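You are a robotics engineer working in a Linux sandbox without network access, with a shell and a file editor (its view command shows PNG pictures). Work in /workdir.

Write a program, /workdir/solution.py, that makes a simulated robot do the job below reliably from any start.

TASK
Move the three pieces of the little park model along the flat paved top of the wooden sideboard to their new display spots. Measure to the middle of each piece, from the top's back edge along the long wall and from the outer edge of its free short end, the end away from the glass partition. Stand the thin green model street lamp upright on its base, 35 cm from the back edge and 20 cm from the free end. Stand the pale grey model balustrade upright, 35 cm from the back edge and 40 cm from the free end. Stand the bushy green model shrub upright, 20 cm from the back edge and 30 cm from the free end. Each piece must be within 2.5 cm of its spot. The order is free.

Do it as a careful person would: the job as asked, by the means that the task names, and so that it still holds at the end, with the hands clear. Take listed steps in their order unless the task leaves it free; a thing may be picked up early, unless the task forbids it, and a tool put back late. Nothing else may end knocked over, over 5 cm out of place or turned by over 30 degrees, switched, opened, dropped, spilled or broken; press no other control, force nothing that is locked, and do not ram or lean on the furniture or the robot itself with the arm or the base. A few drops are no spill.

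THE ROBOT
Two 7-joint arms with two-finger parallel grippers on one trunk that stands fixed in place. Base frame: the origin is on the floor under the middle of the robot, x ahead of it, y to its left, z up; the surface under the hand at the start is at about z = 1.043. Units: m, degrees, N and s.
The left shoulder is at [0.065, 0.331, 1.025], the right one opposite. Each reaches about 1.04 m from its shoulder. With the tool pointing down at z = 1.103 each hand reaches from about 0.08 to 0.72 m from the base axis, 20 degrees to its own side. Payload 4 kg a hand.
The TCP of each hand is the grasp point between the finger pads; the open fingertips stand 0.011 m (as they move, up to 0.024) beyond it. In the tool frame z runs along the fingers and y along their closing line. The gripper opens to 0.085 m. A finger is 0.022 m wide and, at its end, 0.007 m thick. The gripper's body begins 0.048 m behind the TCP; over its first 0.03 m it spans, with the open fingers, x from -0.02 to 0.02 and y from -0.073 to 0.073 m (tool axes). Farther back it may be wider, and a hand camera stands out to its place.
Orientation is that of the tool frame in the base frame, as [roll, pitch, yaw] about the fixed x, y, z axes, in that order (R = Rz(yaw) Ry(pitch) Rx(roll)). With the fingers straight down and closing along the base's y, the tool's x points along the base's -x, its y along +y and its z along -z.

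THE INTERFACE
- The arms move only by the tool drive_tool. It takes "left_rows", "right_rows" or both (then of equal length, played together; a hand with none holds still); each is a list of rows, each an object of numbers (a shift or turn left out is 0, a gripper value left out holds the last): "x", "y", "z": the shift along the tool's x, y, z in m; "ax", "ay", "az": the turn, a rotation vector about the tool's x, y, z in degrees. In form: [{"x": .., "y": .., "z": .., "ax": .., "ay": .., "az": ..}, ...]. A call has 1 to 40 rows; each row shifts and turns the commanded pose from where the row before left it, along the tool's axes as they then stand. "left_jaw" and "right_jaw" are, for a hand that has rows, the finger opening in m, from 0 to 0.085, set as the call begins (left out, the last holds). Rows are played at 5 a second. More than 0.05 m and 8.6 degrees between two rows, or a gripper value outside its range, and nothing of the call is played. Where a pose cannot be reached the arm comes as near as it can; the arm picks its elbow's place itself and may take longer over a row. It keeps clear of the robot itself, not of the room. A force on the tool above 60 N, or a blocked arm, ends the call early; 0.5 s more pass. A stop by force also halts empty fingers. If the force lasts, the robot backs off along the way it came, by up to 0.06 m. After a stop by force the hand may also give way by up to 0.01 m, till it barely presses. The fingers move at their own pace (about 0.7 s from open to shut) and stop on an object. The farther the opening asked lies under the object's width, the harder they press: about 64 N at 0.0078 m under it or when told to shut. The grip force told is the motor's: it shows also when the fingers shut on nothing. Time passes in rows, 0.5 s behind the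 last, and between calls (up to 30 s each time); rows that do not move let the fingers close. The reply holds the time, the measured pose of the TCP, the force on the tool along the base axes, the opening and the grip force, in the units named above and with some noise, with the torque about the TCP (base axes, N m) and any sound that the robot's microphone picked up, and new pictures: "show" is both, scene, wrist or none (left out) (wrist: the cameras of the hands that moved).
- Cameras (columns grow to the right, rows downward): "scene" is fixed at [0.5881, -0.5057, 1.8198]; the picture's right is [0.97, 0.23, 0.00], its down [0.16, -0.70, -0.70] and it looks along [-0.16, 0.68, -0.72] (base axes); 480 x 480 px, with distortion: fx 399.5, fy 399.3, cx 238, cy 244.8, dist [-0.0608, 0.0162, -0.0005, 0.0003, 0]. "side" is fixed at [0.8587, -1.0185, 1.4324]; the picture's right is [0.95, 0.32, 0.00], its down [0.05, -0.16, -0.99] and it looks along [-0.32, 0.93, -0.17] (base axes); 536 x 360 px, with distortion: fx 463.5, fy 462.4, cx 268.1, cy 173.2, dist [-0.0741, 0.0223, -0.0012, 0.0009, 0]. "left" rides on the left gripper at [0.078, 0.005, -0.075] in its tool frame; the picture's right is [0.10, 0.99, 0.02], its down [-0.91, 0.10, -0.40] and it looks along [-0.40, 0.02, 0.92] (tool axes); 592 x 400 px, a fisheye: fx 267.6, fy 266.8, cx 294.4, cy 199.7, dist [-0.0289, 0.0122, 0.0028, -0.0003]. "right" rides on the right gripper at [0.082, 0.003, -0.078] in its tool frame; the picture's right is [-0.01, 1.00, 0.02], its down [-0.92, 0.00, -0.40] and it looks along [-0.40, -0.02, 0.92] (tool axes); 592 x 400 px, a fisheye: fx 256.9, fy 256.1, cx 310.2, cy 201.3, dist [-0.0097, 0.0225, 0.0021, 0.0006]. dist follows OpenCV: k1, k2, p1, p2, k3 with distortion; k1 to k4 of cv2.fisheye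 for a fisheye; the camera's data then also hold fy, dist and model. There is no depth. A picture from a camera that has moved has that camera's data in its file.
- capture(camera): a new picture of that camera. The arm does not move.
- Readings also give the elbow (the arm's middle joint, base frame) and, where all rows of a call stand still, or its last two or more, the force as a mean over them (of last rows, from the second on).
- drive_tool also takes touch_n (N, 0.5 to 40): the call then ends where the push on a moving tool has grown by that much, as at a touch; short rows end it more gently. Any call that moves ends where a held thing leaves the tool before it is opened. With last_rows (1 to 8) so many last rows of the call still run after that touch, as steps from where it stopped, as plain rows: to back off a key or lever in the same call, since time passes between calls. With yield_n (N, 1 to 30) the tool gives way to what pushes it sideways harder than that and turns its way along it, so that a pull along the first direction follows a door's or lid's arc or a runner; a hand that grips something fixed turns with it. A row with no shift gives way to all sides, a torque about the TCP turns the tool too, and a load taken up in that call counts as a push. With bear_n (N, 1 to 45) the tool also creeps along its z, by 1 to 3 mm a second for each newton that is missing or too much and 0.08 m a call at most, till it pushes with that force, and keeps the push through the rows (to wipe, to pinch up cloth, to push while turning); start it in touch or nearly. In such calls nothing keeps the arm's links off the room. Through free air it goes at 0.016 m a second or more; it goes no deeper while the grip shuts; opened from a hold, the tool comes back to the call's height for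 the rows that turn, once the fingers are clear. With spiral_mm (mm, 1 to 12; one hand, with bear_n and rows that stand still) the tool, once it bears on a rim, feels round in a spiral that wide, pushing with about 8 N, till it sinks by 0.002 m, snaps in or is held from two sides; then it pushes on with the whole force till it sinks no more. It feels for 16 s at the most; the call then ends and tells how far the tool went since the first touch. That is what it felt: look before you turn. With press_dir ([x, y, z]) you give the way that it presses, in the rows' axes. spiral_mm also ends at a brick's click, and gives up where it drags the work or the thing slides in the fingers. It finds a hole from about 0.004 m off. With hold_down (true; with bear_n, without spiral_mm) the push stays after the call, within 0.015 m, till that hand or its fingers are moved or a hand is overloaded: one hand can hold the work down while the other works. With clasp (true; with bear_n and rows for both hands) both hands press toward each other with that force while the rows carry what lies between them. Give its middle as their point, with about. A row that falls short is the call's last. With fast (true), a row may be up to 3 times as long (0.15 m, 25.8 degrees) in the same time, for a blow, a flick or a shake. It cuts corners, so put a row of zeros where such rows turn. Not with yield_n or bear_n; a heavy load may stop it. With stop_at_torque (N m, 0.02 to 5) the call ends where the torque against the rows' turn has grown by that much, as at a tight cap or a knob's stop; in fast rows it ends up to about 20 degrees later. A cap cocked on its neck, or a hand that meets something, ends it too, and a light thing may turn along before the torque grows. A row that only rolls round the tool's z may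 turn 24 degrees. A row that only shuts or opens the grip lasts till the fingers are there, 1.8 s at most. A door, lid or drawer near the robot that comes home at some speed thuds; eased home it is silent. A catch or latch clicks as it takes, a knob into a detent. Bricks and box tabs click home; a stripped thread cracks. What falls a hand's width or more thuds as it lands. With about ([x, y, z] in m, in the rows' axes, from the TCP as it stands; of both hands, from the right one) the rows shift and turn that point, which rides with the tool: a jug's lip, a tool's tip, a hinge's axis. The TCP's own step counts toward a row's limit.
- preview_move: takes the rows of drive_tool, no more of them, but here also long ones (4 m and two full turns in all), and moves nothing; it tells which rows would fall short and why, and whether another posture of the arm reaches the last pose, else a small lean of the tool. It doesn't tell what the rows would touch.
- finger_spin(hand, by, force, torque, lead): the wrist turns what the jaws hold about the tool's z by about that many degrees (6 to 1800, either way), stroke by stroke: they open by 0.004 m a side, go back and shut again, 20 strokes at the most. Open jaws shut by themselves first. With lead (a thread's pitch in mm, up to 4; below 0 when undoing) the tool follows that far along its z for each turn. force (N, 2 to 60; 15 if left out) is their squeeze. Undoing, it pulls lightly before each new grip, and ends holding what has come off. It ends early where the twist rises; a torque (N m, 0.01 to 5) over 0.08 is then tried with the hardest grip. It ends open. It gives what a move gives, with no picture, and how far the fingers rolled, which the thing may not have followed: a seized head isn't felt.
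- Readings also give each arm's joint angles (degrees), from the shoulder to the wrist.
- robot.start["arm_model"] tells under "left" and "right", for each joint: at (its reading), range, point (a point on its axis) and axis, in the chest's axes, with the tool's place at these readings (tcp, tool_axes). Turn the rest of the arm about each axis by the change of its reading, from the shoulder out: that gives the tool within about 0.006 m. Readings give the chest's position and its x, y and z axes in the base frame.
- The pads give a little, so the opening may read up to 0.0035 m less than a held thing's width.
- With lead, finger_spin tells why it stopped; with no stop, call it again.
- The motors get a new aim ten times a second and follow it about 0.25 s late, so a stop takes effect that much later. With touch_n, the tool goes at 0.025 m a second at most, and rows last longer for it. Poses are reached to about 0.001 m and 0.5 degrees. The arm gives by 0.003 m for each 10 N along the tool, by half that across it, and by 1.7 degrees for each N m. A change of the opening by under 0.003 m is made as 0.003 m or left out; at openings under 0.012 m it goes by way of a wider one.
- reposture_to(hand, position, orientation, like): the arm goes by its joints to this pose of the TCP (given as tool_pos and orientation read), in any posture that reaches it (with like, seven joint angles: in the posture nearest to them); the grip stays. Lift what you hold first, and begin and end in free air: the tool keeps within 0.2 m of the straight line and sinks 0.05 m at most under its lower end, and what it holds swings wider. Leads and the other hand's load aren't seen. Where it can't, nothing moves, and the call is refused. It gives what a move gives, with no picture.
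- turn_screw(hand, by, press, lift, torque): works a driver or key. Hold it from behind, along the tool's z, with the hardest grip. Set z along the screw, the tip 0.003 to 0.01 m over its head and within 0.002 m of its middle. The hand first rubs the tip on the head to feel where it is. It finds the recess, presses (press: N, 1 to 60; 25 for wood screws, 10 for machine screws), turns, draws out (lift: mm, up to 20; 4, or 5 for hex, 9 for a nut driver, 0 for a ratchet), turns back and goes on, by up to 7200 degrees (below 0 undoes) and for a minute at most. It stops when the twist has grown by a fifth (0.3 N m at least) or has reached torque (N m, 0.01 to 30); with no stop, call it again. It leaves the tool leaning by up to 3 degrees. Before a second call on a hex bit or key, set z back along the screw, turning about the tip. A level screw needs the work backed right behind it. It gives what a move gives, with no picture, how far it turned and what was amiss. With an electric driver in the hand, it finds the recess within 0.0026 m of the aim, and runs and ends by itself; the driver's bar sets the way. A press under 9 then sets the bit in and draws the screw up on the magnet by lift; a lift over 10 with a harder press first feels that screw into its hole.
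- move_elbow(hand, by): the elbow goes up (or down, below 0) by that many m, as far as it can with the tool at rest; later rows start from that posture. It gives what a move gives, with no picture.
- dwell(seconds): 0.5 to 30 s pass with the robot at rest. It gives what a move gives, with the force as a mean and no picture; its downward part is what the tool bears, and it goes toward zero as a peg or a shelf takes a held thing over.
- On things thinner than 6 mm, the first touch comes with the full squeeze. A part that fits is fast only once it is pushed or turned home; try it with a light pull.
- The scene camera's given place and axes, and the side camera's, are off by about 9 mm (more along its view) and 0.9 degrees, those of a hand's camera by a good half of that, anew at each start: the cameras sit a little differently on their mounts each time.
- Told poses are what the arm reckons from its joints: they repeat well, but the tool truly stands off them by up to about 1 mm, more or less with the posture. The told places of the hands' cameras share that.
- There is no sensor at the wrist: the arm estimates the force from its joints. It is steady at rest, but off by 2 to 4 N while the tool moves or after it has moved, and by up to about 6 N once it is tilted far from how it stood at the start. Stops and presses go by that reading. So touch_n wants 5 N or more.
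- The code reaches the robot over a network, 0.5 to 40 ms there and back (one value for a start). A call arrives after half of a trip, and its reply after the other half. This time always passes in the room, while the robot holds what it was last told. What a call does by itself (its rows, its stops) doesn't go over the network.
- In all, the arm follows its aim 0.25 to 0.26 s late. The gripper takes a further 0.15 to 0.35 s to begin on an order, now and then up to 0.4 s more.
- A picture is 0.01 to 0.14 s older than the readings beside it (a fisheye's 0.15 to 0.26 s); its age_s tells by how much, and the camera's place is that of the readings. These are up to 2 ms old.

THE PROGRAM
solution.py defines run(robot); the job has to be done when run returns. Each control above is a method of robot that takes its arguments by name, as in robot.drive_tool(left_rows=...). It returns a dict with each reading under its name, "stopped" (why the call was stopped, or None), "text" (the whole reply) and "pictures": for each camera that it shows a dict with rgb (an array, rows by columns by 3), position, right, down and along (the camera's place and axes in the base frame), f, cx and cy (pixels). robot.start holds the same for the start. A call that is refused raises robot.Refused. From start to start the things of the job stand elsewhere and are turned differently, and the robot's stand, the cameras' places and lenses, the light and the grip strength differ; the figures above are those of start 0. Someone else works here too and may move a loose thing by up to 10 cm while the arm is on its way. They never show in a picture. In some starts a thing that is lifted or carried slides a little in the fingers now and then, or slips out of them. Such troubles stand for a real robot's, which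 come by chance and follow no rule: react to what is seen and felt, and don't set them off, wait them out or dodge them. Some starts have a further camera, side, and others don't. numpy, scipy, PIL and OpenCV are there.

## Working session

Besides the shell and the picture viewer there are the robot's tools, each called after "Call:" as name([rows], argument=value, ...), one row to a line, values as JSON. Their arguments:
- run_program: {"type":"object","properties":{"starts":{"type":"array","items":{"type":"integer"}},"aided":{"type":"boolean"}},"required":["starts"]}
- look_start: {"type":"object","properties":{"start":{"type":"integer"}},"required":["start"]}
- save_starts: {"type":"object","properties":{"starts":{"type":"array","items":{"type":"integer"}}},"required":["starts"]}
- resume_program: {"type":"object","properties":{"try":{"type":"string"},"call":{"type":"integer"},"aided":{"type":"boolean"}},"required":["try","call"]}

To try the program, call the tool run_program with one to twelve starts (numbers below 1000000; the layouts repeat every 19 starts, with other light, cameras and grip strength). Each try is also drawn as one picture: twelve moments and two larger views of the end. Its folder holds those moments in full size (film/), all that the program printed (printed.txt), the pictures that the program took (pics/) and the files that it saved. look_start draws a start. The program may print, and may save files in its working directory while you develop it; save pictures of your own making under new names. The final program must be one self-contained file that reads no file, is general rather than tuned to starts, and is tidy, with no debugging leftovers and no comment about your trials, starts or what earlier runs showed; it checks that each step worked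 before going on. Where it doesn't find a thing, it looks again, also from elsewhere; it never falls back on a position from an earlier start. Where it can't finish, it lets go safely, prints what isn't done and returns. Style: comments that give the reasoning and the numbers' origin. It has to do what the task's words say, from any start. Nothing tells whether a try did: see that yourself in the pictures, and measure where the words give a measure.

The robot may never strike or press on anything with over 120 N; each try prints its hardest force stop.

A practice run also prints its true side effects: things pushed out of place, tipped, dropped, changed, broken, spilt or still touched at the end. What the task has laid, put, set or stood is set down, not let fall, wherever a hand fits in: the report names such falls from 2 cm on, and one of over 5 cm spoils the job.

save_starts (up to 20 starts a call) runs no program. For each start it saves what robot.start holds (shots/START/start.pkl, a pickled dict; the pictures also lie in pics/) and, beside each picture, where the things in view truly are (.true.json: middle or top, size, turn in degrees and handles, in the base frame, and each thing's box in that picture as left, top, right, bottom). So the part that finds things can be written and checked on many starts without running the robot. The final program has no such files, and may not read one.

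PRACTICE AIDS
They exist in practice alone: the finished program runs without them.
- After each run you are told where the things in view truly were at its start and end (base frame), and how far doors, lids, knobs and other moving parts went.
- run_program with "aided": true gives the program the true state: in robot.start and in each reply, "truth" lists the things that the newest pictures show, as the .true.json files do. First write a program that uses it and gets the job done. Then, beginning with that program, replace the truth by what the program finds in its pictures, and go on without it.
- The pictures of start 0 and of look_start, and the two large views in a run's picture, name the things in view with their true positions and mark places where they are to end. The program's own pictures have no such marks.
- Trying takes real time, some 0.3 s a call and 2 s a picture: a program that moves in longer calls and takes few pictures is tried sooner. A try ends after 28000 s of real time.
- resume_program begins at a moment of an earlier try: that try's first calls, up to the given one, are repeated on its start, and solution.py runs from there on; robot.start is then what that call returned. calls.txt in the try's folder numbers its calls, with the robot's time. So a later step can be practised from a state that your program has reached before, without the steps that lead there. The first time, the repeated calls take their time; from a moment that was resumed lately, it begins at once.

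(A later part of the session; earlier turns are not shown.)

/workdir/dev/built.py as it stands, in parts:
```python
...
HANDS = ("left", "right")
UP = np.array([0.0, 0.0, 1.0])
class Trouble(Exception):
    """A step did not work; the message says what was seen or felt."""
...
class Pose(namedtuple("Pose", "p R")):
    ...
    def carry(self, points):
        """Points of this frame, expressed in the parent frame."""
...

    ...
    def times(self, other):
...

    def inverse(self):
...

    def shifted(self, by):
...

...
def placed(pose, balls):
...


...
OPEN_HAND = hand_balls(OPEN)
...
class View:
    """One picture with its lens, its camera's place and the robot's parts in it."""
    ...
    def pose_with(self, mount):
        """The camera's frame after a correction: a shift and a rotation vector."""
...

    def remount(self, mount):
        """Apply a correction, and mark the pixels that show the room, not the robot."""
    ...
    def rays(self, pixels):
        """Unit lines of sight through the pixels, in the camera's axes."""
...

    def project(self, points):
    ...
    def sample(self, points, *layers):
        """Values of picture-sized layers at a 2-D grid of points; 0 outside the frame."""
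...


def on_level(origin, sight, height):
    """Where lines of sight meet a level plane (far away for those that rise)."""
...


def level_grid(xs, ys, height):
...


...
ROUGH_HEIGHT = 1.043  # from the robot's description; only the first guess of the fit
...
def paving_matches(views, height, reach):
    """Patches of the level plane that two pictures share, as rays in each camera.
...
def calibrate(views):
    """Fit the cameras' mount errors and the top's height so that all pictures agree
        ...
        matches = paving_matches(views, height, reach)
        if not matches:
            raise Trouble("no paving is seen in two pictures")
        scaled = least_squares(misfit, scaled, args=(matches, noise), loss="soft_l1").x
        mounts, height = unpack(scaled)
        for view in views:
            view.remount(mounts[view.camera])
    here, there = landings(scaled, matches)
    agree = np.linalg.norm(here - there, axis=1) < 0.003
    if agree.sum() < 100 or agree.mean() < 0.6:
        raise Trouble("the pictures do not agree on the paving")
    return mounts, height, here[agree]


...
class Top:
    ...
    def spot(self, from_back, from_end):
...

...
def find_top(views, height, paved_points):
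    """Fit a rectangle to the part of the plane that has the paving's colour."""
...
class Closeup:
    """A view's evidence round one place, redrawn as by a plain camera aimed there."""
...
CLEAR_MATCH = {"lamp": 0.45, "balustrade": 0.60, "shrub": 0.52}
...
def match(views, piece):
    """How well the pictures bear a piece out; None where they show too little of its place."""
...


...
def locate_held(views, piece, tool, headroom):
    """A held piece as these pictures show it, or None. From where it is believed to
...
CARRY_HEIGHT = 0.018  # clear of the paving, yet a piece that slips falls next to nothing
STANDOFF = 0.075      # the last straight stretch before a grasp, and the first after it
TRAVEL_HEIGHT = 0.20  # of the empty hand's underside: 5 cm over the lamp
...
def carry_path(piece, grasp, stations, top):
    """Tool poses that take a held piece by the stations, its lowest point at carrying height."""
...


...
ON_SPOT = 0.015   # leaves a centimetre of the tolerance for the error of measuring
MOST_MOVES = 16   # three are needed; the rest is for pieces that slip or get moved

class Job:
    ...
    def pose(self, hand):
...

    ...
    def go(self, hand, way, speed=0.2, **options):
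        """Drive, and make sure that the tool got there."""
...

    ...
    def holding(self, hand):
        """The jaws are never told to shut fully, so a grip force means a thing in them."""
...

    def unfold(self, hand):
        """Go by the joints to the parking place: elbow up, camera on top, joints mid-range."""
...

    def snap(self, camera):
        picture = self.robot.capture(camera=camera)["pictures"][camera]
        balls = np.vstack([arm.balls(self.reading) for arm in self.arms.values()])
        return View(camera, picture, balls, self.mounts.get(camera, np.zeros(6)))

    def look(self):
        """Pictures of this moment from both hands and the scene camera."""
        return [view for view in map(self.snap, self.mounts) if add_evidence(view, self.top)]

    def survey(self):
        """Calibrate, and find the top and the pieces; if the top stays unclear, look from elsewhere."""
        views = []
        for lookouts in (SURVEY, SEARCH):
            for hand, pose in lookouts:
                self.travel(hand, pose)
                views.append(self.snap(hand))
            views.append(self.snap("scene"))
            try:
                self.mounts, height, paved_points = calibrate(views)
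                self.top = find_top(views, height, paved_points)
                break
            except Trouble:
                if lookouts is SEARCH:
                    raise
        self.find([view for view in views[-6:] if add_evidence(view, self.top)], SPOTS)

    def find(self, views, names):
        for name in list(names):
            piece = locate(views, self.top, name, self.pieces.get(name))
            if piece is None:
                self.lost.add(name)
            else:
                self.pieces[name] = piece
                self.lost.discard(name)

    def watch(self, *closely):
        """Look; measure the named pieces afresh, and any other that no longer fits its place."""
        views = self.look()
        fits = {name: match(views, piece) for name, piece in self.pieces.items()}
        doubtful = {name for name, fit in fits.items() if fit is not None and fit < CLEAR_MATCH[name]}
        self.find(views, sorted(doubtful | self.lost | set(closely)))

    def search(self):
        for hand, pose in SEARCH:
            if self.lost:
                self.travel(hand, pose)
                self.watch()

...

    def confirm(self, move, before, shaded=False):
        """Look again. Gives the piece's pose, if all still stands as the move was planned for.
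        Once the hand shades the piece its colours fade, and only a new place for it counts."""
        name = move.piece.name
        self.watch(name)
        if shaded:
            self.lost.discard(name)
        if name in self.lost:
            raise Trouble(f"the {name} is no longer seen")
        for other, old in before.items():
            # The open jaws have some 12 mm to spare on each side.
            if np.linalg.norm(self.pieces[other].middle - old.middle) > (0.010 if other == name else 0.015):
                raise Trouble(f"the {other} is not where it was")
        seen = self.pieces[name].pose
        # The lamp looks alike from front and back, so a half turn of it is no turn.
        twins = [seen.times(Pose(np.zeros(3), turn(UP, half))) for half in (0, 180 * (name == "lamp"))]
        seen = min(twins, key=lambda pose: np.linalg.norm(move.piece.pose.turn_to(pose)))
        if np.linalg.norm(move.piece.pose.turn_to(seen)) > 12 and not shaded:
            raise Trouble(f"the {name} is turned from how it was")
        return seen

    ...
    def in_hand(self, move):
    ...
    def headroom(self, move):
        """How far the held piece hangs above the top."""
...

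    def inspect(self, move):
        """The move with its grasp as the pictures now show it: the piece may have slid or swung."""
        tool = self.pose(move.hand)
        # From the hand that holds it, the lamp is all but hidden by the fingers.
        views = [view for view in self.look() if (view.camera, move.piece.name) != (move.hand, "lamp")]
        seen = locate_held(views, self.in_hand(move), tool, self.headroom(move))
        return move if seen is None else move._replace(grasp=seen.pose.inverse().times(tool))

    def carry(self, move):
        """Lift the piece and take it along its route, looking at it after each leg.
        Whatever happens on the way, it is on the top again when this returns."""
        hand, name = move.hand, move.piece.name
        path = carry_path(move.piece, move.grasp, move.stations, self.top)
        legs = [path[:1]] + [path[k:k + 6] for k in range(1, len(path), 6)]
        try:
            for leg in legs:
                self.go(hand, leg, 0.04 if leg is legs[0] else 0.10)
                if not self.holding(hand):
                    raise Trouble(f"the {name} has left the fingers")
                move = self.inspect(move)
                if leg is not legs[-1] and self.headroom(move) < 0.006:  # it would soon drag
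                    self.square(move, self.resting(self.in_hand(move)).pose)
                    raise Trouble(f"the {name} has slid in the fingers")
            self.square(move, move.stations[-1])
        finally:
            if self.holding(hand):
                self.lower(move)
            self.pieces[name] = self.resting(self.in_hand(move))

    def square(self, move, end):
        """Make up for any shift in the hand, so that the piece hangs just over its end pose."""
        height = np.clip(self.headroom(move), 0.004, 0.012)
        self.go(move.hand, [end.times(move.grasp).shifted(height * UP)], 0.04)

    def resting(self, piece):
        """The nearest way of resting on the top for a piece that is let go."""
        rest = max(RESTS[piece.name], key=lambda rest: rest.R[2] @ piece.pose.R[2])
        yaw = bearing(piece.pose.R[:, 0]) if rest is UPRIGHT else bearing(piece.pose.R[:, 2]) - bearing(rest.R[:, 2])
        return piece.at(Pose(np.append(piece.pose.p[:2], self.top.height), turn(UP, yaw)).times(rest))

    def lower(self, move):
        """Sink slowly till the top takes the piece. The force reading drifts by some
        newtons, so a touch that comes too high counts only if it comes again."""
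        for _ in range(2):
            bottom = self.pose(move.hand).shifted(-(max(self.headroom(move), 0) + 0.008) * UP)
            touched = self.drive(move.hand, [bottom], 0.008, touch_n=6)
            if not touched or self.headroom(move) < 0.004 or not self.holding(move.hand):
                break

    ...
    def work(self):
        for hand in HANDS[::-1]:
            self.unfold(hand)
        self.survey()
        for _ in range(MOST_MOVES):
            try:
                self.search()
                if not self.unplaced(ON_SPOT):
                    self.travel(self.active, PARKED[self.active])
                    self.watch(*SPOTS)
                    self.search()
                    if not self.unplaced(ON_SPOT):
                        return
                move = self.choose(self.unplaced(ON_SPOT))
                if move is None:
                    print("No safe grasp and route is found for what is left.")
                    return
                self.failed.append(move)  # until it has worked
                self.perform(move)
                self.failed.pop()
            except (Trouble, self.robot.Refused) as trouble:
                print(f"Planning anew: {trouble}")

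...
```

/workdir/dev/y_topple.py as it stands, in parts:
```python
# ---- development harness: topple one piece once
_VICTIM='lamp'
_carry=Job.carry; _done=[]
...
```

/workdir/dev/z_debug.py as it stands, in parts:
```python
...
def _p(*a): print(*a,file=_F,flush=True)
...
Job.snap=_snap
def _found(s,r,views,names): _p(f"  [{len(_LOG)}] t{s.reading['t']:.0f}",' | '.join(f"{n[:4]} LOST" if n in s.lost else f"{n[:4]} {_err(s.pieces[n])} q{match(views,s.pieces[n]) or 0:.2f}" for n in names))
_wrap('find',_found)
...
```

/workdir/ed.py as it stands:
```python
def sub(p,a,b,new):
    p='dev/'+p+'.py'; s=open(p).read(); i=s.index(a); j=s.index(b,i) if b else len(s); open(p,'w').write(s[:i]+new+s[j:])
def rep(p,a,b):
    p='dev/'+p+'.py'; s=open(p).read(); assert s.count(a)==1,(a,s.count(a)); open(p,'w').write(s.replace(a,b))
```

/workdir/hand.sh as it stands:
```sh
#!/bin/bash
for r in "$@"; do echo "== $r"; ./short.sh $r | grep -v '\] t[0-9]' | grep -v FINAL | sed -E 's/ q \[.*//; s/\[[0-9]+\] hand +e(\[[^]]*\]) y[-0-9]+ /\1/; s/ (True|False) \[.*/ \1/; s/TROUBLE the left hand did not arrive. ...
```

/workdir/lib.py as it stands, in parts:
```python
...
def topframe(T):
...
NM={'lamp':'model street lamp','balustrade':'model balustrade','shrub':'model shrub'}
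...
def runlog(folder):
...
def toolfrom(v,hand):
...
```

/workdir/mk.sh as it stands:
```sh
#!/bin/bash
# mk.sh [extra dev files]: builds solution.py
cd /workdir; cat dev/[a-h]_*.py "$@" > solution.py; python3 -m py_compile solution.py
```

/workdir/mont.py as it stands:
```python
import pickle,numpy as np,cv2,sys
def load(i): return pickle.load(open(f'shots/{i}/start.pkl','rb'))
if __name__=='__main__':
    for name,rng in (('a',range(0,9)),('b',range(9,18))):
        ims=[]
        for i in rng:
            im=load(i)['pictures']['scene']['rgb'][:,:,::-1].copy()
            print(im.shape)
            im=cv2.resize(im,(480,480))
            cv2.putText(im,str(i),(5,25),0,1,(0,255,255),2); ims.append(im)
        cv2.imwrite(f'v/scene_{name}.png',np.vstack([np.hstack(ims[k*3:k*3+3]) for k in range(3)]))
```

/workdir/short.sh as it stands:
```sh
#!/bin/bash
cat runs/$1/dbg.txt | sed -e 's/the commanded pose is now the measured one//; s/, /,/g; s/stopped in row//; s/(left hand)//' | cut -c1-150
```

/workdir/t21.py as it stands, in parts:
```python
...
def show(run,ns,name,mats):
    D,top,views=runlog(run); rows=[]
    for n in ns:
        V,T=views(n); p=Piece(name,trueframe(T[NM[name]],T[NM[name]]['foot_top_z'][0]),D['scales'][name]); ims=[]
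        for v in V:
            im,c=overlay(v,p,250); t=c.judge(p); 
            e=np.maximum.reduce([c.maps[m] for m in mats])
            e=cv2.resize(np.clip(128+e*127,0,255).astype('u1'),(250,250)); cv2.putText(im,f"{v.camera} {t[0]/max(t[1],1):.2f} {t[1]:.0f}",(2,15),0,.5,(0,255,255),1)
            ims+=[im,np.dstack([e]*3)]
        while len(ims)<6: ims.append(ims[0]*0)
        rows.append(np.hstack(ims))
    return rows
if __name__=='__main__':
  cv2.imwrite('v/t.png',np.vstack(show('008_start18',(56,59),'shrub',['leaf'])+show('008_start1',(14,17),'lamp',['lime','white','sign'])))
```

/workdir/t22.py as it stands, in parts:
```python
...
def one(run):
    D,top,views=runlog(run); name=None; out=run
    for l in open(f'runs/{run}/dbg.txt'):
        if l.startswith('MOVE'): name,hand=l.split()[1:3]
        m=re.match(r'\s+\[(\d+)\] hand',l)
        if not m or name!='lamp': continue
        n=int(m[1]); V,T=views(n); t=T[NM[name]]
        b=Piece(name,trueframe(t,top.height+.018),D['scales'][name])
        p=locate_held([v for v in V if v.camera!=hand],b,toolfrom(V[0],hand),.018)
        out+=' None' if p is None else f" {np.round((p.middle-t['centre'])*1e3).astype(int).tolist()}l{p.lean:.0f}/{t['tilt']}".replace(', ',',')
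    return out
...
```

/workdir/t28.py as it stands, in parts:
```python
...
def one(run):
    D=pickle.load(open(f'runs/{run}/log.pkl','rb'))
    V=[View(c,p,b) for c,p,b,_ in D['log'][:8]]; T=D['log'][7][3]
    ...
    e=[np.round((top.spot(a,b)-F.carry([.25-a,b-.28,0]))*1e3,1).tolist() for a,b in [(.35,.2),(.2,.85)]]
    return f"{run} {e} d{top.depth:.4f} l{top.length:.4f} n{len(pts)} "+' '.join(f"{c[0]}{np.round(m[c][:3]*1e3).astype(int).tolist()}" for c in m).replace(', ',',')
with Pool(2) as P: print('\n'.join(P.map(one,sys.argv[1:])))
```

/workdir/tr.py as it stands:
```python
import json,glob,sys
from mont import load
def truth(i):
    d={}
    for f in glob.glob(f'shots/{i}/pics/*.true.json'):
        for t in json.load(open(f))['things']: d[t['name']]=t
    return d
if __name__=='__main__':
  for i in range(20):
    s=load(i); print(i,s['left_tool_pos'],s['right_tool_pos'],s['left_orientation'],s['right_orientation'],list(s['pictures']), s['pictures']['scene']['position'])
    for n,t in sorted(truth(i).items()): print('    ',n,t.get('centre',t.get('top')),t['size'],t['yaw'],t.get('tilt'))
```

```bash
cd /workdir && cat > t29.py <<'E'
from lib import *
import sys,json
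from multiprocessing import Pool
cv2.setNumThreads(1)
def startviews(run,V):
    out=[]; P={}; B=[]
    for h in HANDS:
        j=json.load(open(f'runs/{run}/pics/000_{h}.json')); j['rgb']=cv2.imread(f'runs/{run}/pics/000_{h}.png')[:,:,::-1]; P[h]=j
        v=next(v for v in V if v.camera==h); rel=v.told.inverse().times(toolfrom(v,h))
        B.append(placed(View(h,j,np.array([[9,9,9,.1]])).told.times(rel),OPEN_HAND))
    return [View(h,P[h],np.vstack(B)) for h in HANDS]
def one(run):
    D=pickle.load(open(f'runs/{run}/log.pkl','rb'))
    V=[View(c,p,b) for c,p,b,_ in D['log'][:8]]; T=D['log'][7][3]; V+=startviews(run,V)
    m,h,pts=calibrate(V); top=find_top(V,h,pts); F=topframe(T)
    M=paving_matches(V,h,4)
    pickle.dump(dict(M=[(V.index(a),a.project(a.pose.carry(r)),V.index(b),b.project(b.pose.carry(s))) for a,r,b,s in M],m=m,h=h),open(f'/tmp/m_{run}.pkl','wb'))
    r=np.concatenate([np.linalg.norm(on_level(a.pose.p,r@a.pose.R.T,h)-on_level(b.pose.p,s@b.pose.R.T,h),axis=1) for a,r,b,s in M])
    e=[np.round((top.spot(a,b)-F.carry([.25-a,b-.28,0]))*1e3,1).tolist() for a,b in [(.35,.2),(.2,.85)]]
    return f"{run} {e} n{len(pts)} res{np.median(r)*1e3:.2f} "+' '.join(f"{c[0]}{np.round(m[c][:3]*1e3).astype(int).tolist()}" for c in m).replace(', ',',')
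if __name__=='__main__':
  with Pool(2) as P: print('\n'.join(P.map(one,sys.argv[1:])))
E
OMP_NUM_THREADS=1 python3 t29.py $(ls runs | grep -E '008_|010_|011_')
```

```text
008_start1 [[0.7, -0.2, -1.0], [3.0, -0.6, -1.0]] n3154 res0.86 l[-1,-4,-1] r[-5,1,-6] s[7,-1,-2]
008_start18 [[2.3, -0.0, -0.6], [6.3, -1.2, -0.6]] n3217 res1.05 l[-4,0,11] r[-3,-2,-7] s[4,5,-11]
010_start23 [[-0.1, 0.6, -0.7], [3.2, 0.2, -0.7]] n2597 res0.87 l[-1,2,-9] r[-1,-1,4] s[4,1,7]
010_start24 [[-2.9, 2.7, 0.9], [3.3, 1.2, 0.9]] n2712 res0.84 l[-2,7,6] r[4,-1,7] s[-1,10,13]
010_start25 [[-0.4, -0.5, -0.6], [3.7, -1.4, -0.6]] n3115 res0.94 l[0,2,-3] r[2,1,1] s[-1,-2,11]
010_start28 [[0.4, -0.6, -1.8], [0.6, -0.7, -1.8]] n2994 res1.79 l[3,1,8] r[4,-2,15] s[6,7,-15]
010_start31 [[0.2, 0.6, 3.2], [3.4, 0.2, 3.2]] n2828 res1.56 l[-3,0,0] r[0,0,-12] s[-7,0,-15]
010_start33 [[-0.9, -0.6, 0.4], [-3.2, -0.1, 0.4]] n2446 res1.19 l[4,4,-4] r[1,-1,3] s[1,4,17]
010_start34 [[0.3, -0.8, -0.5], [0.7, -0.9, -0.5]] n2869 res1.29 l[2,7,-4] r[-3,-3,1] s[3,3,-10]
010_start48 [[-0.5, -2.1, -2.3], [-3.6, -1.5, -2.3]] n2733 res0.92 l[3,-6,9] r[-3,3,7] s[-5,6,4]
011_start20 [[0.2, 2.0, 0.1], [0.8, 1.9, 0.1]] n2859 res0.91 l[2,7,11] r[-2,1,7] s[3,-9,-1]
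011_start21 [[-0.6, -0.5, 0.1], [-4.8, 0.1, 0.1]] n2221 res1.47 l[2,2,-2] r[-2,2,-6] s[-1,10,-3]
011_start22 [[-2.0, 0.6, 0.2], [-7.8, 2.6, 0.2]] n3155 res1.64 l[2,5,-3] r[-1,1,14] s[3,3,-6]
011_start26 [[-1.0, 0.9, 0.7], [1.4, 0.3, 0.7]] n2754 res1.35 l[-2,6,-8] r[-1,-1,3] s[2,2,2]
011_start27 [[-0.0, 1.5, 1.8], [-4.5, 2.3, 1.8]] n2690 res0.96 l[-3,1,-6] r[3,-8,5] s[-4,4,9]
011_start30 [[-0.7, 0.9, -0.8], [1.1, 0.4, -0.8]] n3129 res1.22 l[6,8,8] r[2,0,7] s[1,12,-9]
```

```bash
cd /workdir && cat > t30.py <<'E'
from t29 import *
def one(run):
    D=pickle.load(open(f'runs/{run}/log.pkl','rb'))
    V=[View(c,p,b) for c,p,b,_ in D['log'][:8]]; T=D['log'][7][3]; V+=startviews(run,V); F=topframe(T)
    S=pickle.load(open(f'/tmp/m_{run}.pkl','rb')); cams=['left','right','scene']
    base=[(v.focal.copy(),v.centre.copy(),v.dist.copy()) for v in V]; out=run
    for extra in ([.01,1e-6,1e-6,1e-9],[.01,2,2,.01]):
        sp=np.concatenate([np.r_[np.repeat((.005,.5) if c in HANDS else (.009,.9),3),extra] for c in cams]+[[.02]])
        def land(x):
            x=x*sp; p=dict(zip(cams,x[:-1].reshape(3,-1))); h=ROUGH_HEIGHT+x[-1]; P=[]
            for v,(f,c,d) in zip(V,base):
                q=p[v.camera]; v.focal=f*(1+q[6]); v.centre=c+q[7:9]; v.dist=d.copy(); v.dist[0]+=q[9]; P.append(v.pose_with(q[:6]))
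            return [np.vstack([on_level(P[m[k]].p,V[m[k]].rays(m[k+1])@P[m[k]].R.T,h) for m in S['M']]) for k in (0,2)],p,h
        def res(x):
            (a,b),_,_=land(x); return np.r_[(a-b)[:,:2].ravel()/.0015,x]
        x=least_squares(res,np.zeros(len(sp)),loss='soft_l1').x; (a,b),p,h=land(x)
        for v in V: v.remount(p[v.camera][:6])
        r=np.linalg.norm(a-b,axis=1); top=find_top(V,h,a[r<.003])
        e=[np.round((top.spot(a,b)-F.carry([.25-a,b-.28,0]))*1e3,1).tolist() for a,b in [(.35,.2),(.2,.85)]]
        out+=f" | {e[0]}{e[1][:2]} res{np.median(r)*1e3:.2f} f{[round(float(p[c][6])*100,1) for c in cams]}".replace(', ',',')
    return out
with Pool(2) as P: print('\n'.join(P.map(one,sys.argv[1:])))
E
OMP_NUM_THREADS=1 python3 t30.py $(ls runs | grep -E '008_|010_|011_')
```

```text
008_start1 | [1.1,0.2,-1.1][2.7,-0.1] res0.79 f[0.1,-0.3,0.4] | [0.9,0.3,-0.9][2.6,-0.1] res0.75 f[0.1,-0.9,0.1]
008_start18 | [2.2,0.0,-0.4][6.2,-1.1] res1.03 f[-0.3,-0.1,0.5] | [2.2,0.2,-0.7][6.1,-0.9] res0.94 f[0.1,0.0,-0.4]
010_start23 | [-0.0,0.8,-0.7][3.2,0.3] res0.84 f[-0.3,-0.3,0.5] | [0.1,0.9,-0.4][3.3,0.4] res0.77 f[-0.6,-0.7,0.3]
010_start24 | [-3.0,2.7,0.9][3.4,1.2] res0.79 f[-0.2,0.1,-0.4] | [-2.9,2.7,1.2][3.5,1.2] res0.74 f[-0.9,-0.3,-0.6]
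010_start25 | [-0.4,-0.5,-0.6][3.7,-1.4] res0.95 f[-0.2,-0.1,0.7] | [-0.4,-0.6,-0.4][3.4,-1.4] res0.87 f[-1.3,0.3,0.6]
010_start28 | [0.5,-0.1,-1.6][0.7,-0.2] res1.72 f[-0.1,-0.4,0.1] | [1.0,-0.5,-0.8][1.0,-0.5] res1.70 f[-0.7,-0.6,-0.0]
010_start31 | [-0.4,1.1,3.5][3.0,0.7] res1.52 f[-0.2,-0.6,-0.5] | [-0.3,1.2,4.4][3.1,0.8] res1.37 f[-0.6,-1.3,-0.9]
010_start33 | [-1.0,-0.6,0.5][-3.3,-0.1] res1.19 f[-0.2,0.0,0.0] | [-0.6,-0.7,0.6][-2.3,-0.3] res1.10 f[0.2,-0.1,0.4]
010_start34 | [0.3,-0.3,-0.4][0.5,-0.4] res1.28 f[-0.2,-0.4,0.2] | [0.1,-0.4,-0.1][0.6,-0.5] res1.08 f[0.0,-1.1,0.0]
010_start48 | [-0.7,-1.6,-2.2][-4.0,-0.9] res0.84 f[-0.1,-0.4,1.7] | [-0.4,-1.7,-2.0][-3.9,-1.0] res0.82 f[-0.1,-0.6,1.0]
011_start20 | [-0.0,2.0,0.3][0.6,1.9] res0.89 f[-0.3,-0.1,0.1] | [-0.1,2.1,0.5][0.6,2.0] res0.86 f[-0.6,-0.1,-0.2]
011_start21 | [-0.8,-0.4,-0.1][-4.5,0.1] res1.29 f[-0.7,0.7,0.1] | [-0.7,0.3,0.7][-4.0,0.7] res1.11 f[-1.1,1.4,-0.1]
011_start22 | [-2.2,0.7,0.3][-7.9,2.6] res1.62 f[-0.2,-0.1,0.4] | [-1.8,0.6,0.2][-8.2,2.7] res1.51 f[-0.1,0.4,0.1]
011_start26 | [-0.2,0.6,0.7][1.5,0.2] res1.33 f[0.1,-0.2,-0.0] | [-0.2,0.7,0.3][1.9,0.2] res1.07 f[1.3,-0.3,-0.2]
011_start27 | [-0.1,1.4,1.8][-4.4,2.2] res0.93 f[-0.3,0.2,-0.7] | [-0.1,1.3,1.8][-4.3,2.0] res0.91 f[-0.3,0.1,-0.5]
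011_start30 | [-0.8,1.2,-0.6][0.8,0.7] res1.21 f[-0.1,-0.2,0.0] | [-0.8,1.1,-0.5][0.6,0.7] res1.21 f[-0.2,-0.3,0.1]
```

```bash
cd /workdir && python3 - <<'E'
from ed import *
rep('b_vision','''    agree = np.linalg.norm(here - there, axis=1) < 0.003
    if agree.sum() < 100 or agree.mean() < 0.6:''','''    agree = np.linalg.norm(here - there, axis=1) < 0.004  # the arms' own errors leave 1 to 2 mm
    if agree.sum() < 100 or agree.mean() < 0.5:''')
sub('f_job','    def snap(','    def look(','''    def view(self, camera, reply):
        balls = np.vstack([arm.balls(self.reading) for arm in self.arms.values()])
        return View(camera, reply["pictures"][camera], balls, self.mounts.get(camera, np.zeros(6)))

    def snap(self, camera):
        return self.view(camera, self.robot.capture(camera=camera))

''')
rep('f_job','''        views = []
        for lookouts''','''        # At the start the hands face the other way round, which shows the mount errors best.
        views = [self.view(hand, self.robot.start) for hand in HANDS]
        for hand in HANDS[::-1]:
            self.unfold(hand)
        for lookouts''')
rep('f_job','''        for hand in HANDS[::-1]:
            self.unfold(hand)
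        self.survey()
''','''        self.survey()
''')
sub('f_job','    def watch(','    def search(','''    def doubtful(self, views):
        """The pieces whose places these pictures show, but not clearly with them there."""
        fits = {name: match(views, piece) for name, piece in self.pieces.items()}
        return {name for name, fit in fits.items() if fit is not None and fit < CLEAR_MATCH[name]}

    def watch(self, *closely):
        """Look; measure the named pieces afresh, and any other that is lost or in doubt."""
        views = self.look()
        self.find(views, self.doubtful(views) | self.lost | set(closely))

''')
rep('f_job','for name in list(names):','for name in sorted(names):')
rep('f_job','''    def confirm(self''','''    def expect(self, before, names, limit):
        for name in names:
            if np.linalg.norm(self.pieces[name].middle - before[name].middle) > limit:
                raise Trouble(f"the {name} is not where it was")

    def confirm(self''')
rep('f_job','''        for other, old in before.items():
            # The open jaws have some 12 mm to spare on each side.
            if np.linalg.norm(self.pieces[other].middle - old.middle) > (0.010 if other == name else 0.015):
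                raise Trouble(f"the {other} is not where it was")
''','''        self.expect(before, [name], 0.010)  # the open jaws have some 12 mm to spare on each side
        self.expect(before, before, MOVED)
''')
rep('f_job','''MOST_MOVES = 16 ''','''MOVED = 0.018     # more than two fits of one piece differ, even from afar
MOST_MOVES = 24 ''')
sub('f_job','    def inspect(','    def square(','''    def inspect(self, move):
        """Look at all pieces. Gives the move with its grasp as it now is, since the
        held one may have slid or swung in the fingers."""
        name, tool, views = move.piece.name, self.pose(move.hand), self.look()
        self.find(views, self.doubtful(views) - {name})
        # From the hand that holds it, the lamp is all but hidden by the fingers.
        views = [view for view in views if (view.camera, name) != (move.hand, "lamp")]
        seen = locate_held(views, self.in_hand(move), tool, self.headroom(move))
        return move if seen is None else move._replace(grasp=seen.pose.inverse().times(tool))

    def carry(self, move):
        """Lift the piece and take it along its route, looking after each leg.
        Whatever happens on the way, it is on the top again when this ends."""
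        hand, name, taken, before = move.hand, move.piece.name, move.grasp, dict(self.pieces)
        path = carry_path(move.piece, move.grasp, move.stations, self.top)
        legs = [path[:1]] + [path[k:k + 6] for k in range(1, len(path), 6)]
        try:
            for leg in legs:
                self.go(hand, leg, CARRY_SPEED)
                if not self.holding(hand):
                    raise Trouble(f"the {name} has left the fingers")
                move = self.inspect(move)
                if leg is not legs[-1]:
                    self.check_load(move, taken, before)
            self.square(move, move.stations[-1])
        finally:
            if self.holding(hand):
                self.lower(move)
            self.pieces[name] = self.resting(self.in_hand(move))

    def check_load(self, move, taken, before):
        """End the carrying here if the load would soon drag or the way may be blocked."""
        try:
            if self.headroom(move) < 0.006 or taken.R[2] @ move.grasp.R[2] < np.cos(np.radians(9)):
                raise Trouble(f"the {move.piece.name} has slid in the fingers")
            self.expect(before, before, MOVED)
        except Trouble:
            self.square(move, self.resting(self.in_hand(move)).pose)
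            raise

''')
rep('f_job','shifted(height * UP)], 0.04)','shifted(height * UP)], CARRY_SPEED)')
rep('f_job','0) + 0.008) * UP)','0) + 0.011) * UP)')
rep('e_plan','''STANDOFF = ''','''CARRY_SPEED = 0.045   # m/s: after a slip the late stop drags the lamp's head under 2 cm; it topples at 3
STANDOFF = ''')
rep('z_debug',"def _found(s,r,views,names): _p(","def _found(s,r,views,names): names and _p(")
E
sed -i "s/_VICTIM='lamp'$/_VICTIM='shrub'/" dev/y_topple.py; ./mk.sh dev/y_topple.py dev/z_debug.py
```

```text
(no output)
```

Call:
run_program(starts=[32,35,36,38], aided=true)

```text
start 32: the program ran to its end; ended at 299 s after 292 calls; force stops 0; side effects: model shrub tipped; picture: runs/012_start32/film.png
truly, at the start (base frame, m): model street lamp middle [0.59, 0.22, 1.128], turned -77.0 degrees; sideboard top top [0.692, -0.133, 1.052], turned -94.0 degrees; model balustrade middle [0.723, 0.306, 1.096], turned -40.0 degrees; model shrub middle [0.533, 0.476, 1.09], turned 59.0 degrees
truly, at the end (base frame, m): model street lamp middle [0.588, -0.204, 1.128], turned -72.0 degrees; sideboard top top [0.692, -0.133, 1.052], turned -94.0 degrees; model balustrade middle [0.603, -0.005, 1.096], turned -105.0 degrees; model shrub middle [0.721, 0.272, 1.083], turned 172.0 degrees; rolling pin middle [0.596, 0.643, 1.114], turned -4.0 degrees
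Planning anew: harness toppled toward 78
Planning anew: the shrub is no longer seen
Planning anew: the shrub is no longer seen
Planning anew: the shrub is no longer seen
Planning anew: the right hand did not arrive: stopped in row 4 (right hand): the held thing left the tool; the commanded pose is now the measured one
Done: the lamp stands 35.0 cm from the back edge and 20.1 cm from the free end.
Done: the balustrade stands 34.9 cm from the back edge and 40.0 cm from the free end.
NOT DONE: the shrub is not found.

start 35: the program ran to its end; ended at 432 s after 388 calls; force stops 0; side effects: model shrub tipped; picture: runs/012_start35/film.png
truly, at the start (base frame, m): model street lamp middle [0.481, 0.227, 1.121], turned -67.0 degrees; sideboard top top [0.654, -0.117, 1.045], turned -96.0 degrees; model balustrade middle [0.611, 0.325, 1.093], turned -75.0 degrees; model shrub middle [0.877, 0.226, 1.081], turned -114.0 degrees
truly, at the end (base frame, m): model street lamp middle [0.548, -0.18, 1.121], turned -70.0 degrees; sideboard top top [0.654, -0.117, 1.045], turned -96.0 degrees; model balustrade middle [0.567, 0.014, 1.093], turned -120.0 degrees; model shrub middle [0.727, -0.082, 1.075], turned 74.0 degrees; rolling pin middle [0.585, 0.662, 1.105], turned -6.0 degrees
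Planning anew: harness toppled toward 257
Planning anew: the shrub is turned from how it was
Planning anew: no proper grip on the shrub: the jaws stand at 85 mm
Planning anew: the right hand did not arrive: stopped in row 13 (right hand): the held thing left the tool; the commanded pose is now the measured one
Planning anew: no proper grip on the shrub: the jaws stand at 82 mm
Planning anew: the shrub is not where it was
Planning anew: no proper grip on the shrub: the jaws stand at 82 mm
Planning anew: the shrub has slid in the fingers
Planning anew: the shrub is no longer seen
Done: the lamp stands 34.8 cm from the back edge and 20.6 cm from the free end.
Done: the balustrade stands 34.9 cm from the back edge and 40.0 cm from the free end.
NOT DONE: the shrub is not found.

start 36: the program ran to its end; ended at 556 s after 523 calls; force stops 0; side effects: none; picture: runs/012_start36/film.png
truly, at the start (base frame, m): model street lamp middle [0.795, 0.588, 1.119], turned -54.0 degrees; sideboard top top [0.715, 0.006, 1.042], turned -85.0 degrees; model balustrade middle [0.46, 0.54, 1.087], turned -50.0 degrees; model shrub middle [0.807, 0.397, 1.08], turned -143.0 degrees
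truly, at the end (base frame, m): model street lamp middle [0.623, -0.08, 1.119], turned -106.0 degrees; sideboard top top [0.715, 0.006, 1.042], turned -85.0 degrees; model balustrade middle [0.606, 0.118, 1.087], turned -105.0 degrees; model shrub middle [0.765, 0.028, 1.08], turned -142.0 degrees
Planning anew: harness toppled toward 286
Planning anew: no proper grip on the shrub: the jaws stand at 46 mm
Planning anew: the shrub is not where it was
Planning anew: the shrub is not where it was
Planning anew: the shrub is not where it was
Planning anew: the shrub has slid in the fingers
Planning anew: the shrub has slid in the fingers
Planning anew: the shrub has slid in the fingers
Planning anew: the shrub has slid in the fingers
Planning anew: the shrub is not where it was
Planning anew: the shrub has slid in the fingers
Planning anew: the shrub has slid in the fingers
Planning anew: the left hand did not arrive: it fell short
Planning anew: the shrub has slid in the fingers
Done: the lamp stands 35.0 cm from the back edge and 20.1 cm from the free end.
Done: the balustrade stands 35.0 cm from the back edge and 40.0 cm from the free end.
Done: the shrub stands 19.8 cm from the back edge and 29.7 cm from the free end.

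start 38: the program ran to its end; ended at 308 s after 289 calls; force stops 0; side effects: none; picture: runs/012_start38/film.png
truly, at the start (base frame, m): model street lamp middle [0.488, 0.599, 1.119], turned -39.0 degrees; sideboard top top [0.602, 0.012, 1.043], turned -84.0 degrees; model balustrade middle [0.569, 0.401, 1.085], turned -47.0 degrees; model shrub middle [0.717, 0.368, 1.079], turned -157.0 degrees; rolling pin middle [0.372, 0.759, 1.102], turned 6.0 degrees
truly, at the end (base frame, m): model street lamp middle [0.51, -0.075, 1.119], turned -73.0 degrees; sideboard top top [0.602, 0.012, 1.043], turned -84.0 degrees; model balustrade middle [0.49, 0.122, 1.085], turned -105.0 degrees; model shrub middle [0.649, 0.037, 1.079], turned -163.0 degrees
Planning anew: harness toppled toward 171
Planning anew: the shrub is not where it was
Planning anew: the shrub has slid in the fingers
Planning anew: the shrub has slid in the fingers
Planning anew: the shrub is no longer seen
Planning anew: the right hand did not arrive: it fell short
Done: the lamp stands 35.1 cm from the back edge and 20.1 cm from the free end.
Done: the balustrade stands 34.9 cm from the back edge and 40.0 cm from the free end.
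Done: the shrub stands 20.0 cm from the back edge and 29.8 cm from the free end.
```

```bash
cd /workdir && cat > t31.py <<'E'
from lib import *
import re
ims=[]; cases=[]
for run in ('012_start32','012_start35','012_start36','012_start38'):
    D,top,views=runlog(run); seen={}
    for l in open(f'runs/{run}/dbg.txt'):
        m=re.match(r'\s+\[(\d+)\] t\d+ .*shru (.*)',l)
        if not m: continue
        n=int(m[1]); t=D['log'][n-1][3][NM['shrub']]
        if t['tilt']>10: seen.setdefault((tuple(t['centre']),t['yaw'],t['tilt'],tuple(t['foot_top_z'])),[]).append((n,m[2]))
    for k,ns in seen.items():
        print(run,k[1:3],np.round((np.array([k[0][2],*k[3]])-top.height)*1e3),[n for n,_ in ns],ns[-1][1]); cases+=[(run,n) for n,_ in ns]
        V=[v for n,_ in ns[:3] for v in views(n)[0]]; c=np.array(k[0]); v=min(V,key=lambda v:abs(np.linalg.norm(v.pose.p-c)-.2))
        C=Closeup(v,c); st=np.arange(-110,110)*.0006
        ims.append((255*(v.sample(C.pose.carry(np.swapaxes(level_grid(st,st,C.focal*C.PIXEL),0,1)),v.rgb)[0][:,:,::-1]/255)**.65).astype('u1'))
pickle.dump(cases,open('cases.pkl','wb'))
while len(ims)%7: ims.append(ims[0]*0)
cv2.imwrite('v/t.png',np.vstack([np.hstack(ims[k:k+7]) for k in range(0,len(ims),7)]))
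E
python3 t31.py
```

```text
012_start32 (-173.0, 90) [ 32. -11.  76.] [68, 71, 74, 77, 80, 83, 86, 89, 92, 95, 98, 101, 104, 107, 110] e[2, -8, 6] y133 l0/90 q0.38
012_start32 (-175.0, 90) [ 33. -12.  77.] [113] e[4, -9, 5] y132 l0/90 q0.44
012_start32 (172.0, 90) [ 32. -11.  76.] [116, 119, 122, 125, 128, 131, 134, 137, 140, 143, 146, 149] LOST
012_start35 (-35.0, 90) [ 30. -12.  71.] [68, 71, 74, 77] e[-5, 5, 2] y-175 l90/90 q0.39
012_start35 (-35.0, 90) [ 30. -12.  71.] [80] e[-5, 2, 2] y-172 l90/90 q0.39
012_start35 (-33.0, 90) [ 30. -12.  71.] [83, 86, 89, 92] e[-3, 0, 2] y-178 l90/90 q0.54
012_start35 (-53.0, 90) [ 30. -12.  71.] [98, 101, 104] e[-1, 2, 2] y175 l90/90 q0.41
012_start35 (-48.0, 90) [ 30. -12.  71.] [107] e[1, -1, 2] y-172 l90/90 q0.45
012_start35 (-49.0, 90) [ 30. -12.  71.] [110, 113, 116, 119, 122, 125, 128, 131] e[-2, 0, 2] y176 l90/90 q0.43
012_start35 (-41.0, 90) [ 30. -12.  71.] [134, 137, 140, 143, 146, 149, 152, 155] e[-5, 10, 2] y124 l90/90 q0.37
012_start35 (74.0, 90) [ 30. -12.  71.] [167, 170, 173, 176, 179, 182, 185, 188, 191, 194, 197, 200, 203] LOST
012_start36 (-173.0, 84) [36. -4. 77.] [47, 50, 53, 56, 59, 62, 65, 71, 83, 86] e[2, 0, -4] y5 l90/84 q0.54
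012_start36 (-179.0, 84) [36. -4. 77.] [89] e[3, -1, -4] y6 l90/84 q0.56
012_start36 (-175.0, 84) [36. -4. 77.] [92, 95, 98] e[2, 0, -4] y5 l90/84 q0.52
012_start36 (176.0, 84) [36. -4. 77.] [101, 104, 107, 110] e[2, 5, -4] y5 l90/84 q0.47
012_start36 (169.0, 84) [36. -4. 77.] [113] e[3, 6, -4] y2 l90/84 q0.45
012_start36 (168.0, 84) [36. -4. 77.] [116, 119, 122] e[4, 4, -4] y3 l90/84 q0.48
012_start36 (161.0, 84) [36. -4. 77.] [125, 128, 131, 134, 137] e[1, -1, -4] y4 l90/84 q0.56
012_start36 (148.0, 84) [36. -4. 77.] [143, 146, 149, 152] e[1, -1, -4] y6 l90/84 q0.58
012_start36 (133.0, 84) [36. -4. 77.] [158, 161, 164, 167] e[1, -2, -4] y4 l90/84 q0.52
012_start36 (118.0, 84) [36. -4. 77.] [173, 176, 179, 182] e[1, -1, -4] y6 l90/84 q0.60
012_start36 (126.0, 84) [36. -4. 77.] [188, 191, 194] e[1, -1, -4] y0 l90/84 q0.55
012_start36 (117.0, 83) [36. -4. 77.] [197, 200, 203, 206, 209] e[1, -1, -4] y4 l90/83 q0.51
012_start36 (127.0, 97) [37. -2. 76.] [215, 218, 221, 224] e[1, -1, -5] y-2 l90/97 q0.47
012_start36 (115.0, 97) [37. -2. 76.] [230, 233, 236] e[3, -1, -5] y-1 l90/97 q0.51
012_start36 (104.0, 81) [36. -7. 80.] [239] e[-2, -1, -4] y5 l90/81 q0.52
012_start36 (98.0, 80) [36. -8. 80.] [242, 245, 248, 251] e[1, 0, -4] y1 l90/80 q0.48
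012_start36 (108.0, 97) [37. -2. 76.] [257, 260, 263, 266] e[1, -2, -5] y-1 l90/97 q0.47
012_start38 (-100.0, 90) [ 32. -11.  75.] [71, 74, 77, 80, 83] e[0, 9, 0] y-172 l90/90 q0.47
012_start38 (-110.0, 90) [ 32. -11.  75.] [89, 92, 95, 98] e[1, 9, 0] y-172 l90/90 q0.46
012_start38 (-69.0, 90) [ 32. -11.  75.] [107, 110, 113, 116, 119] e[-2, 8, 0] y-171 l90/90 q0.43
012_start38 (-68.0, 90) [ 32. -11.  75.] [122] e[-3, 4, 0] y-176 l90/90 q0.54
```

View /workdir/v/t.png

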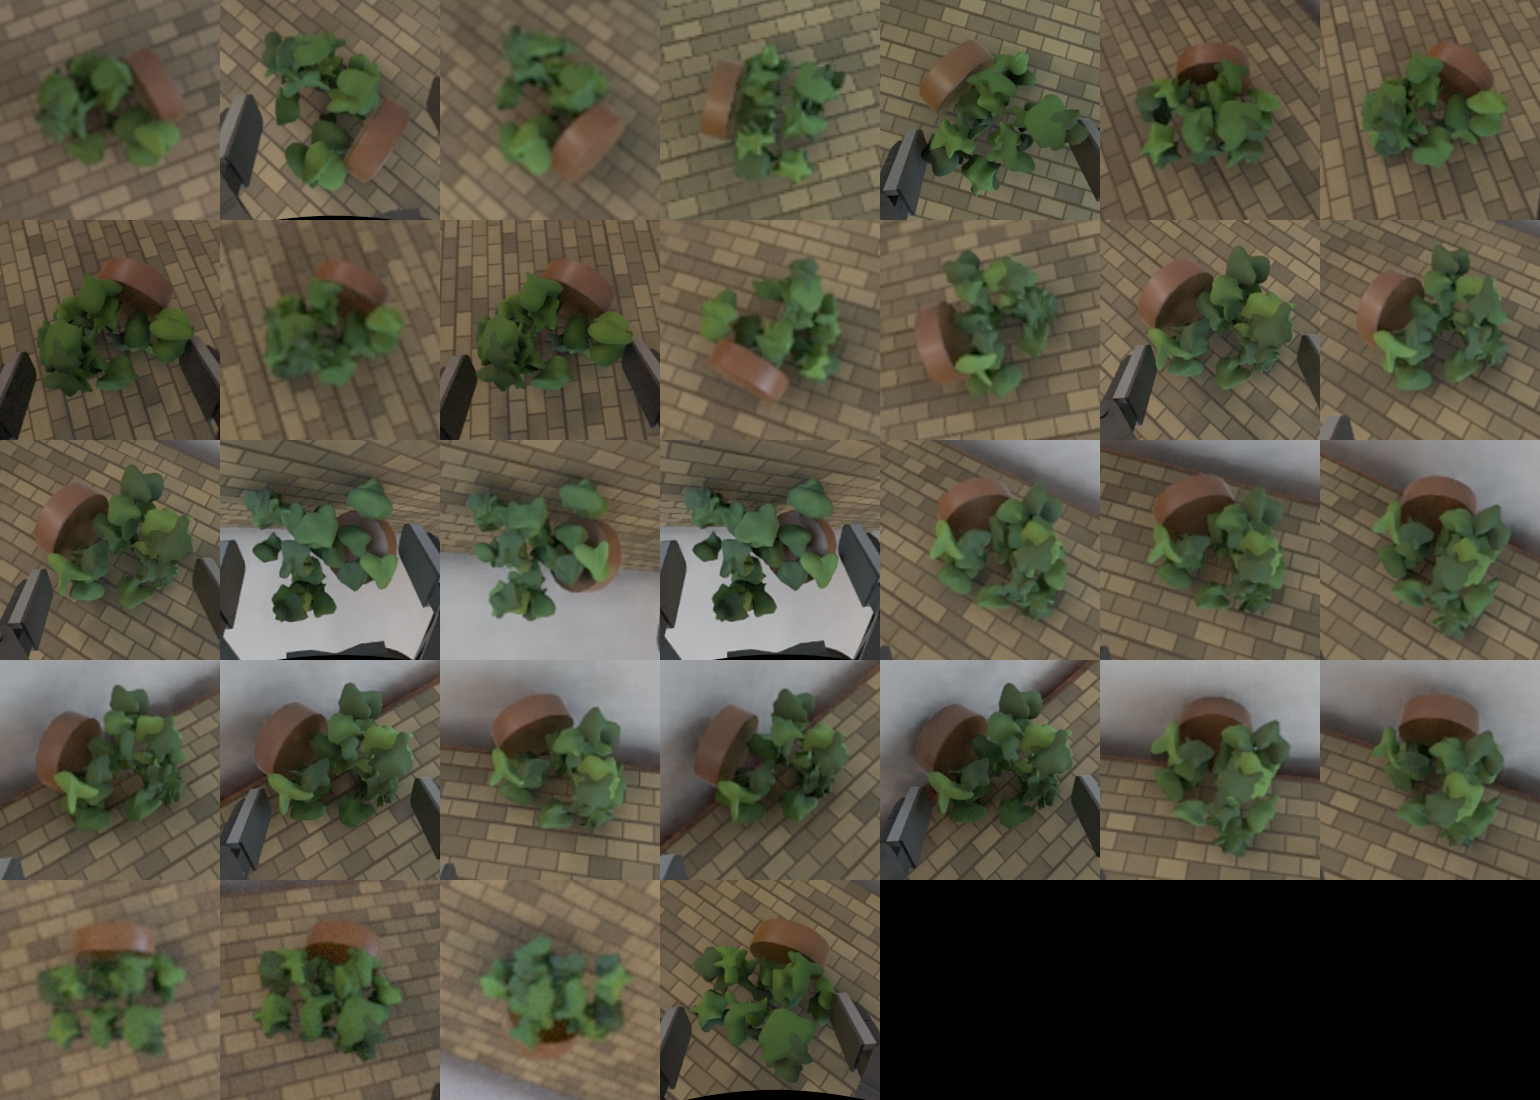

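```bash
cd /workdir && ./hand.sh 012_start36 012_start38 012_start35| grep -E '==|MOVE shrub' | grep -v -e harness -e "not where" -e "no longer" | sed 's/TROUBLE the shrub has slid in the fingers/SLID/; s/MOVE shrub//'
```

```text
== 012_start36
 left z0.048 c9.8 t61 dn rel-90 h49>60 n2 TROUBLE no proper grip on the shrub: the jaws stand at 46 mm 
 left z0.048 c12.0 t48 dn rel-90 h45>75 n3 UNFOLD left grip w736 f65 [0,-2,4]l83/84 low24 w727 f61 lowered 1.0 True SLID 
 left z0.048 c11.4 t44 dn rel-90 h42>90 n3 grip w665 f31 [0,-1,4]l83/83 low29 w66 f31 lowered 0.9 True SLID 
 left z0.048 c23.9 t53 dn rel-90 h26>90 n3 grip w66 f31 [0,-2,4]l81/82 low28 w66 f30 lowered 1.3 True SLID 
 left z0.048 c22.5 t41 dn rel-90 h40>120 n3 grip w676 f38 [0,-2,6]l82/84 low28 w676 f38 lowered 1.0 True SLID 
 left z0.048 c26.3 t41 dn rel-90 h35>120 n3 grip w665 f32 [0,-2,5]l81/83 low27 w665 f32 lowered 3.1 True SLID 
 left z0.048 c66.5 t44 dn rel-90 h17>90 n3 grip w716 f56 [-1,-2,6]l90/97 low25 w712 f53 lowered 3.0 True SLID 
 left z0.048 c76.3 t67 dn rel-90 h-34>60 n3 grip w58 f24 lowered 3.4 True 
 left z0.048 c39.6 t41 dn rel-90 h17>120 n3 grip w665 f31 [0,-2,5]l82/83 low30 w665 f32 lowered 3.1 True SLID 
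 left z0.048 c80.5 t41 dn rel-90 h30>120 n3 grip w696 f51 [0,-4,5]l90/97 low26 w691 f49 [0,-2,3]l75/81 low27 w691 f49 [1,0,3]l56/61 low26 w691 f49 [1,0,2]l35/40 low24 w691 f48 [2,1,1]l13/18 low22 w691 f48 [1,2,0]l1/7 low20 w691 f48 lowered -0.9 True 
== 012_start38
 left z0.048 c5.4 t53 dn rel-90 h-21>75 n2 grip w62 f29 [-1,7,6]l83/90 low16 w62 f29 lowered 5.2 True SLID 
 left z0.048 c6.4 t51 dn rel-90 h-7>105 n2 grip w652 f27 [101] hand UNSEEN e[-1,3,0] y-174 l90/90 low18 w648 f27 [-1,5,7]l76/67 low26 w648 f26 lowered 0.1 True SLID 
 right z0.048 c5.3 t44 dn rel-90 h48>-75 n2 grip w685 f48 [-4,5,4]l90/90 low20 w685 f48 [128] hand UNSEEN e[1,4,6] y-92 l66/63 low21 w685 f49 [6,3,5]l41/30 low18 w685 f48 lowered 8.5 True TROUBLE the right hand did not arrive: it fell short 
 right z0.057 c2.8 t35 rel-180 h-3>15 n2 grip w652 f28 [-1,0,-1]l0/0 low17 w652 f28 [-2,0,0]l0/0 low19 w652 f27 lowered 0.2 True 
== 012_start35
 left z0.057 c1.5 t35 rel-70 h-17>-40 n2 TROUBLE the shrub is turned from how it was 
 left z0.048 c9.1 t66 dn rel-90 h15>60 n3 TROUBLE no proper grip on the shrub: the jaws stand at 85 mm 
 right z0.048 c7.9 t40 dn rel-90 h63>-105 n2 grip w632 f31 [-6,1,8]l90/90 low23 w632 f31 STOP 13 (right hand)LEFT w58 f0 [] TROUBLE the right hand did not arrive: 13 (right hand)LEFT 
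 right z0.048 c6.0 t54 dn rel-90 h73>-60 n2 TROUBLE no proper grip on the shrub: the jaws stand at 82 mm 
 right z0.048 c12.8 t54 dn rel-90 h84>-60 n2 TROUBLE no proper grip on the shrub: the jaws stand at 82 mm 
 left z0.048 c8.4 t53 dn rel-90 h-34>90 n2 grip w74 f65 [158] hand UNSEEN e[-4,12,3] y120 l90/90 low19 w74 f65 [-8,9,4]l60/57 low20 w74 f66 [-9,7,8]l23/48 low23 w732 f65 lowered 17.0 True SLID 
```

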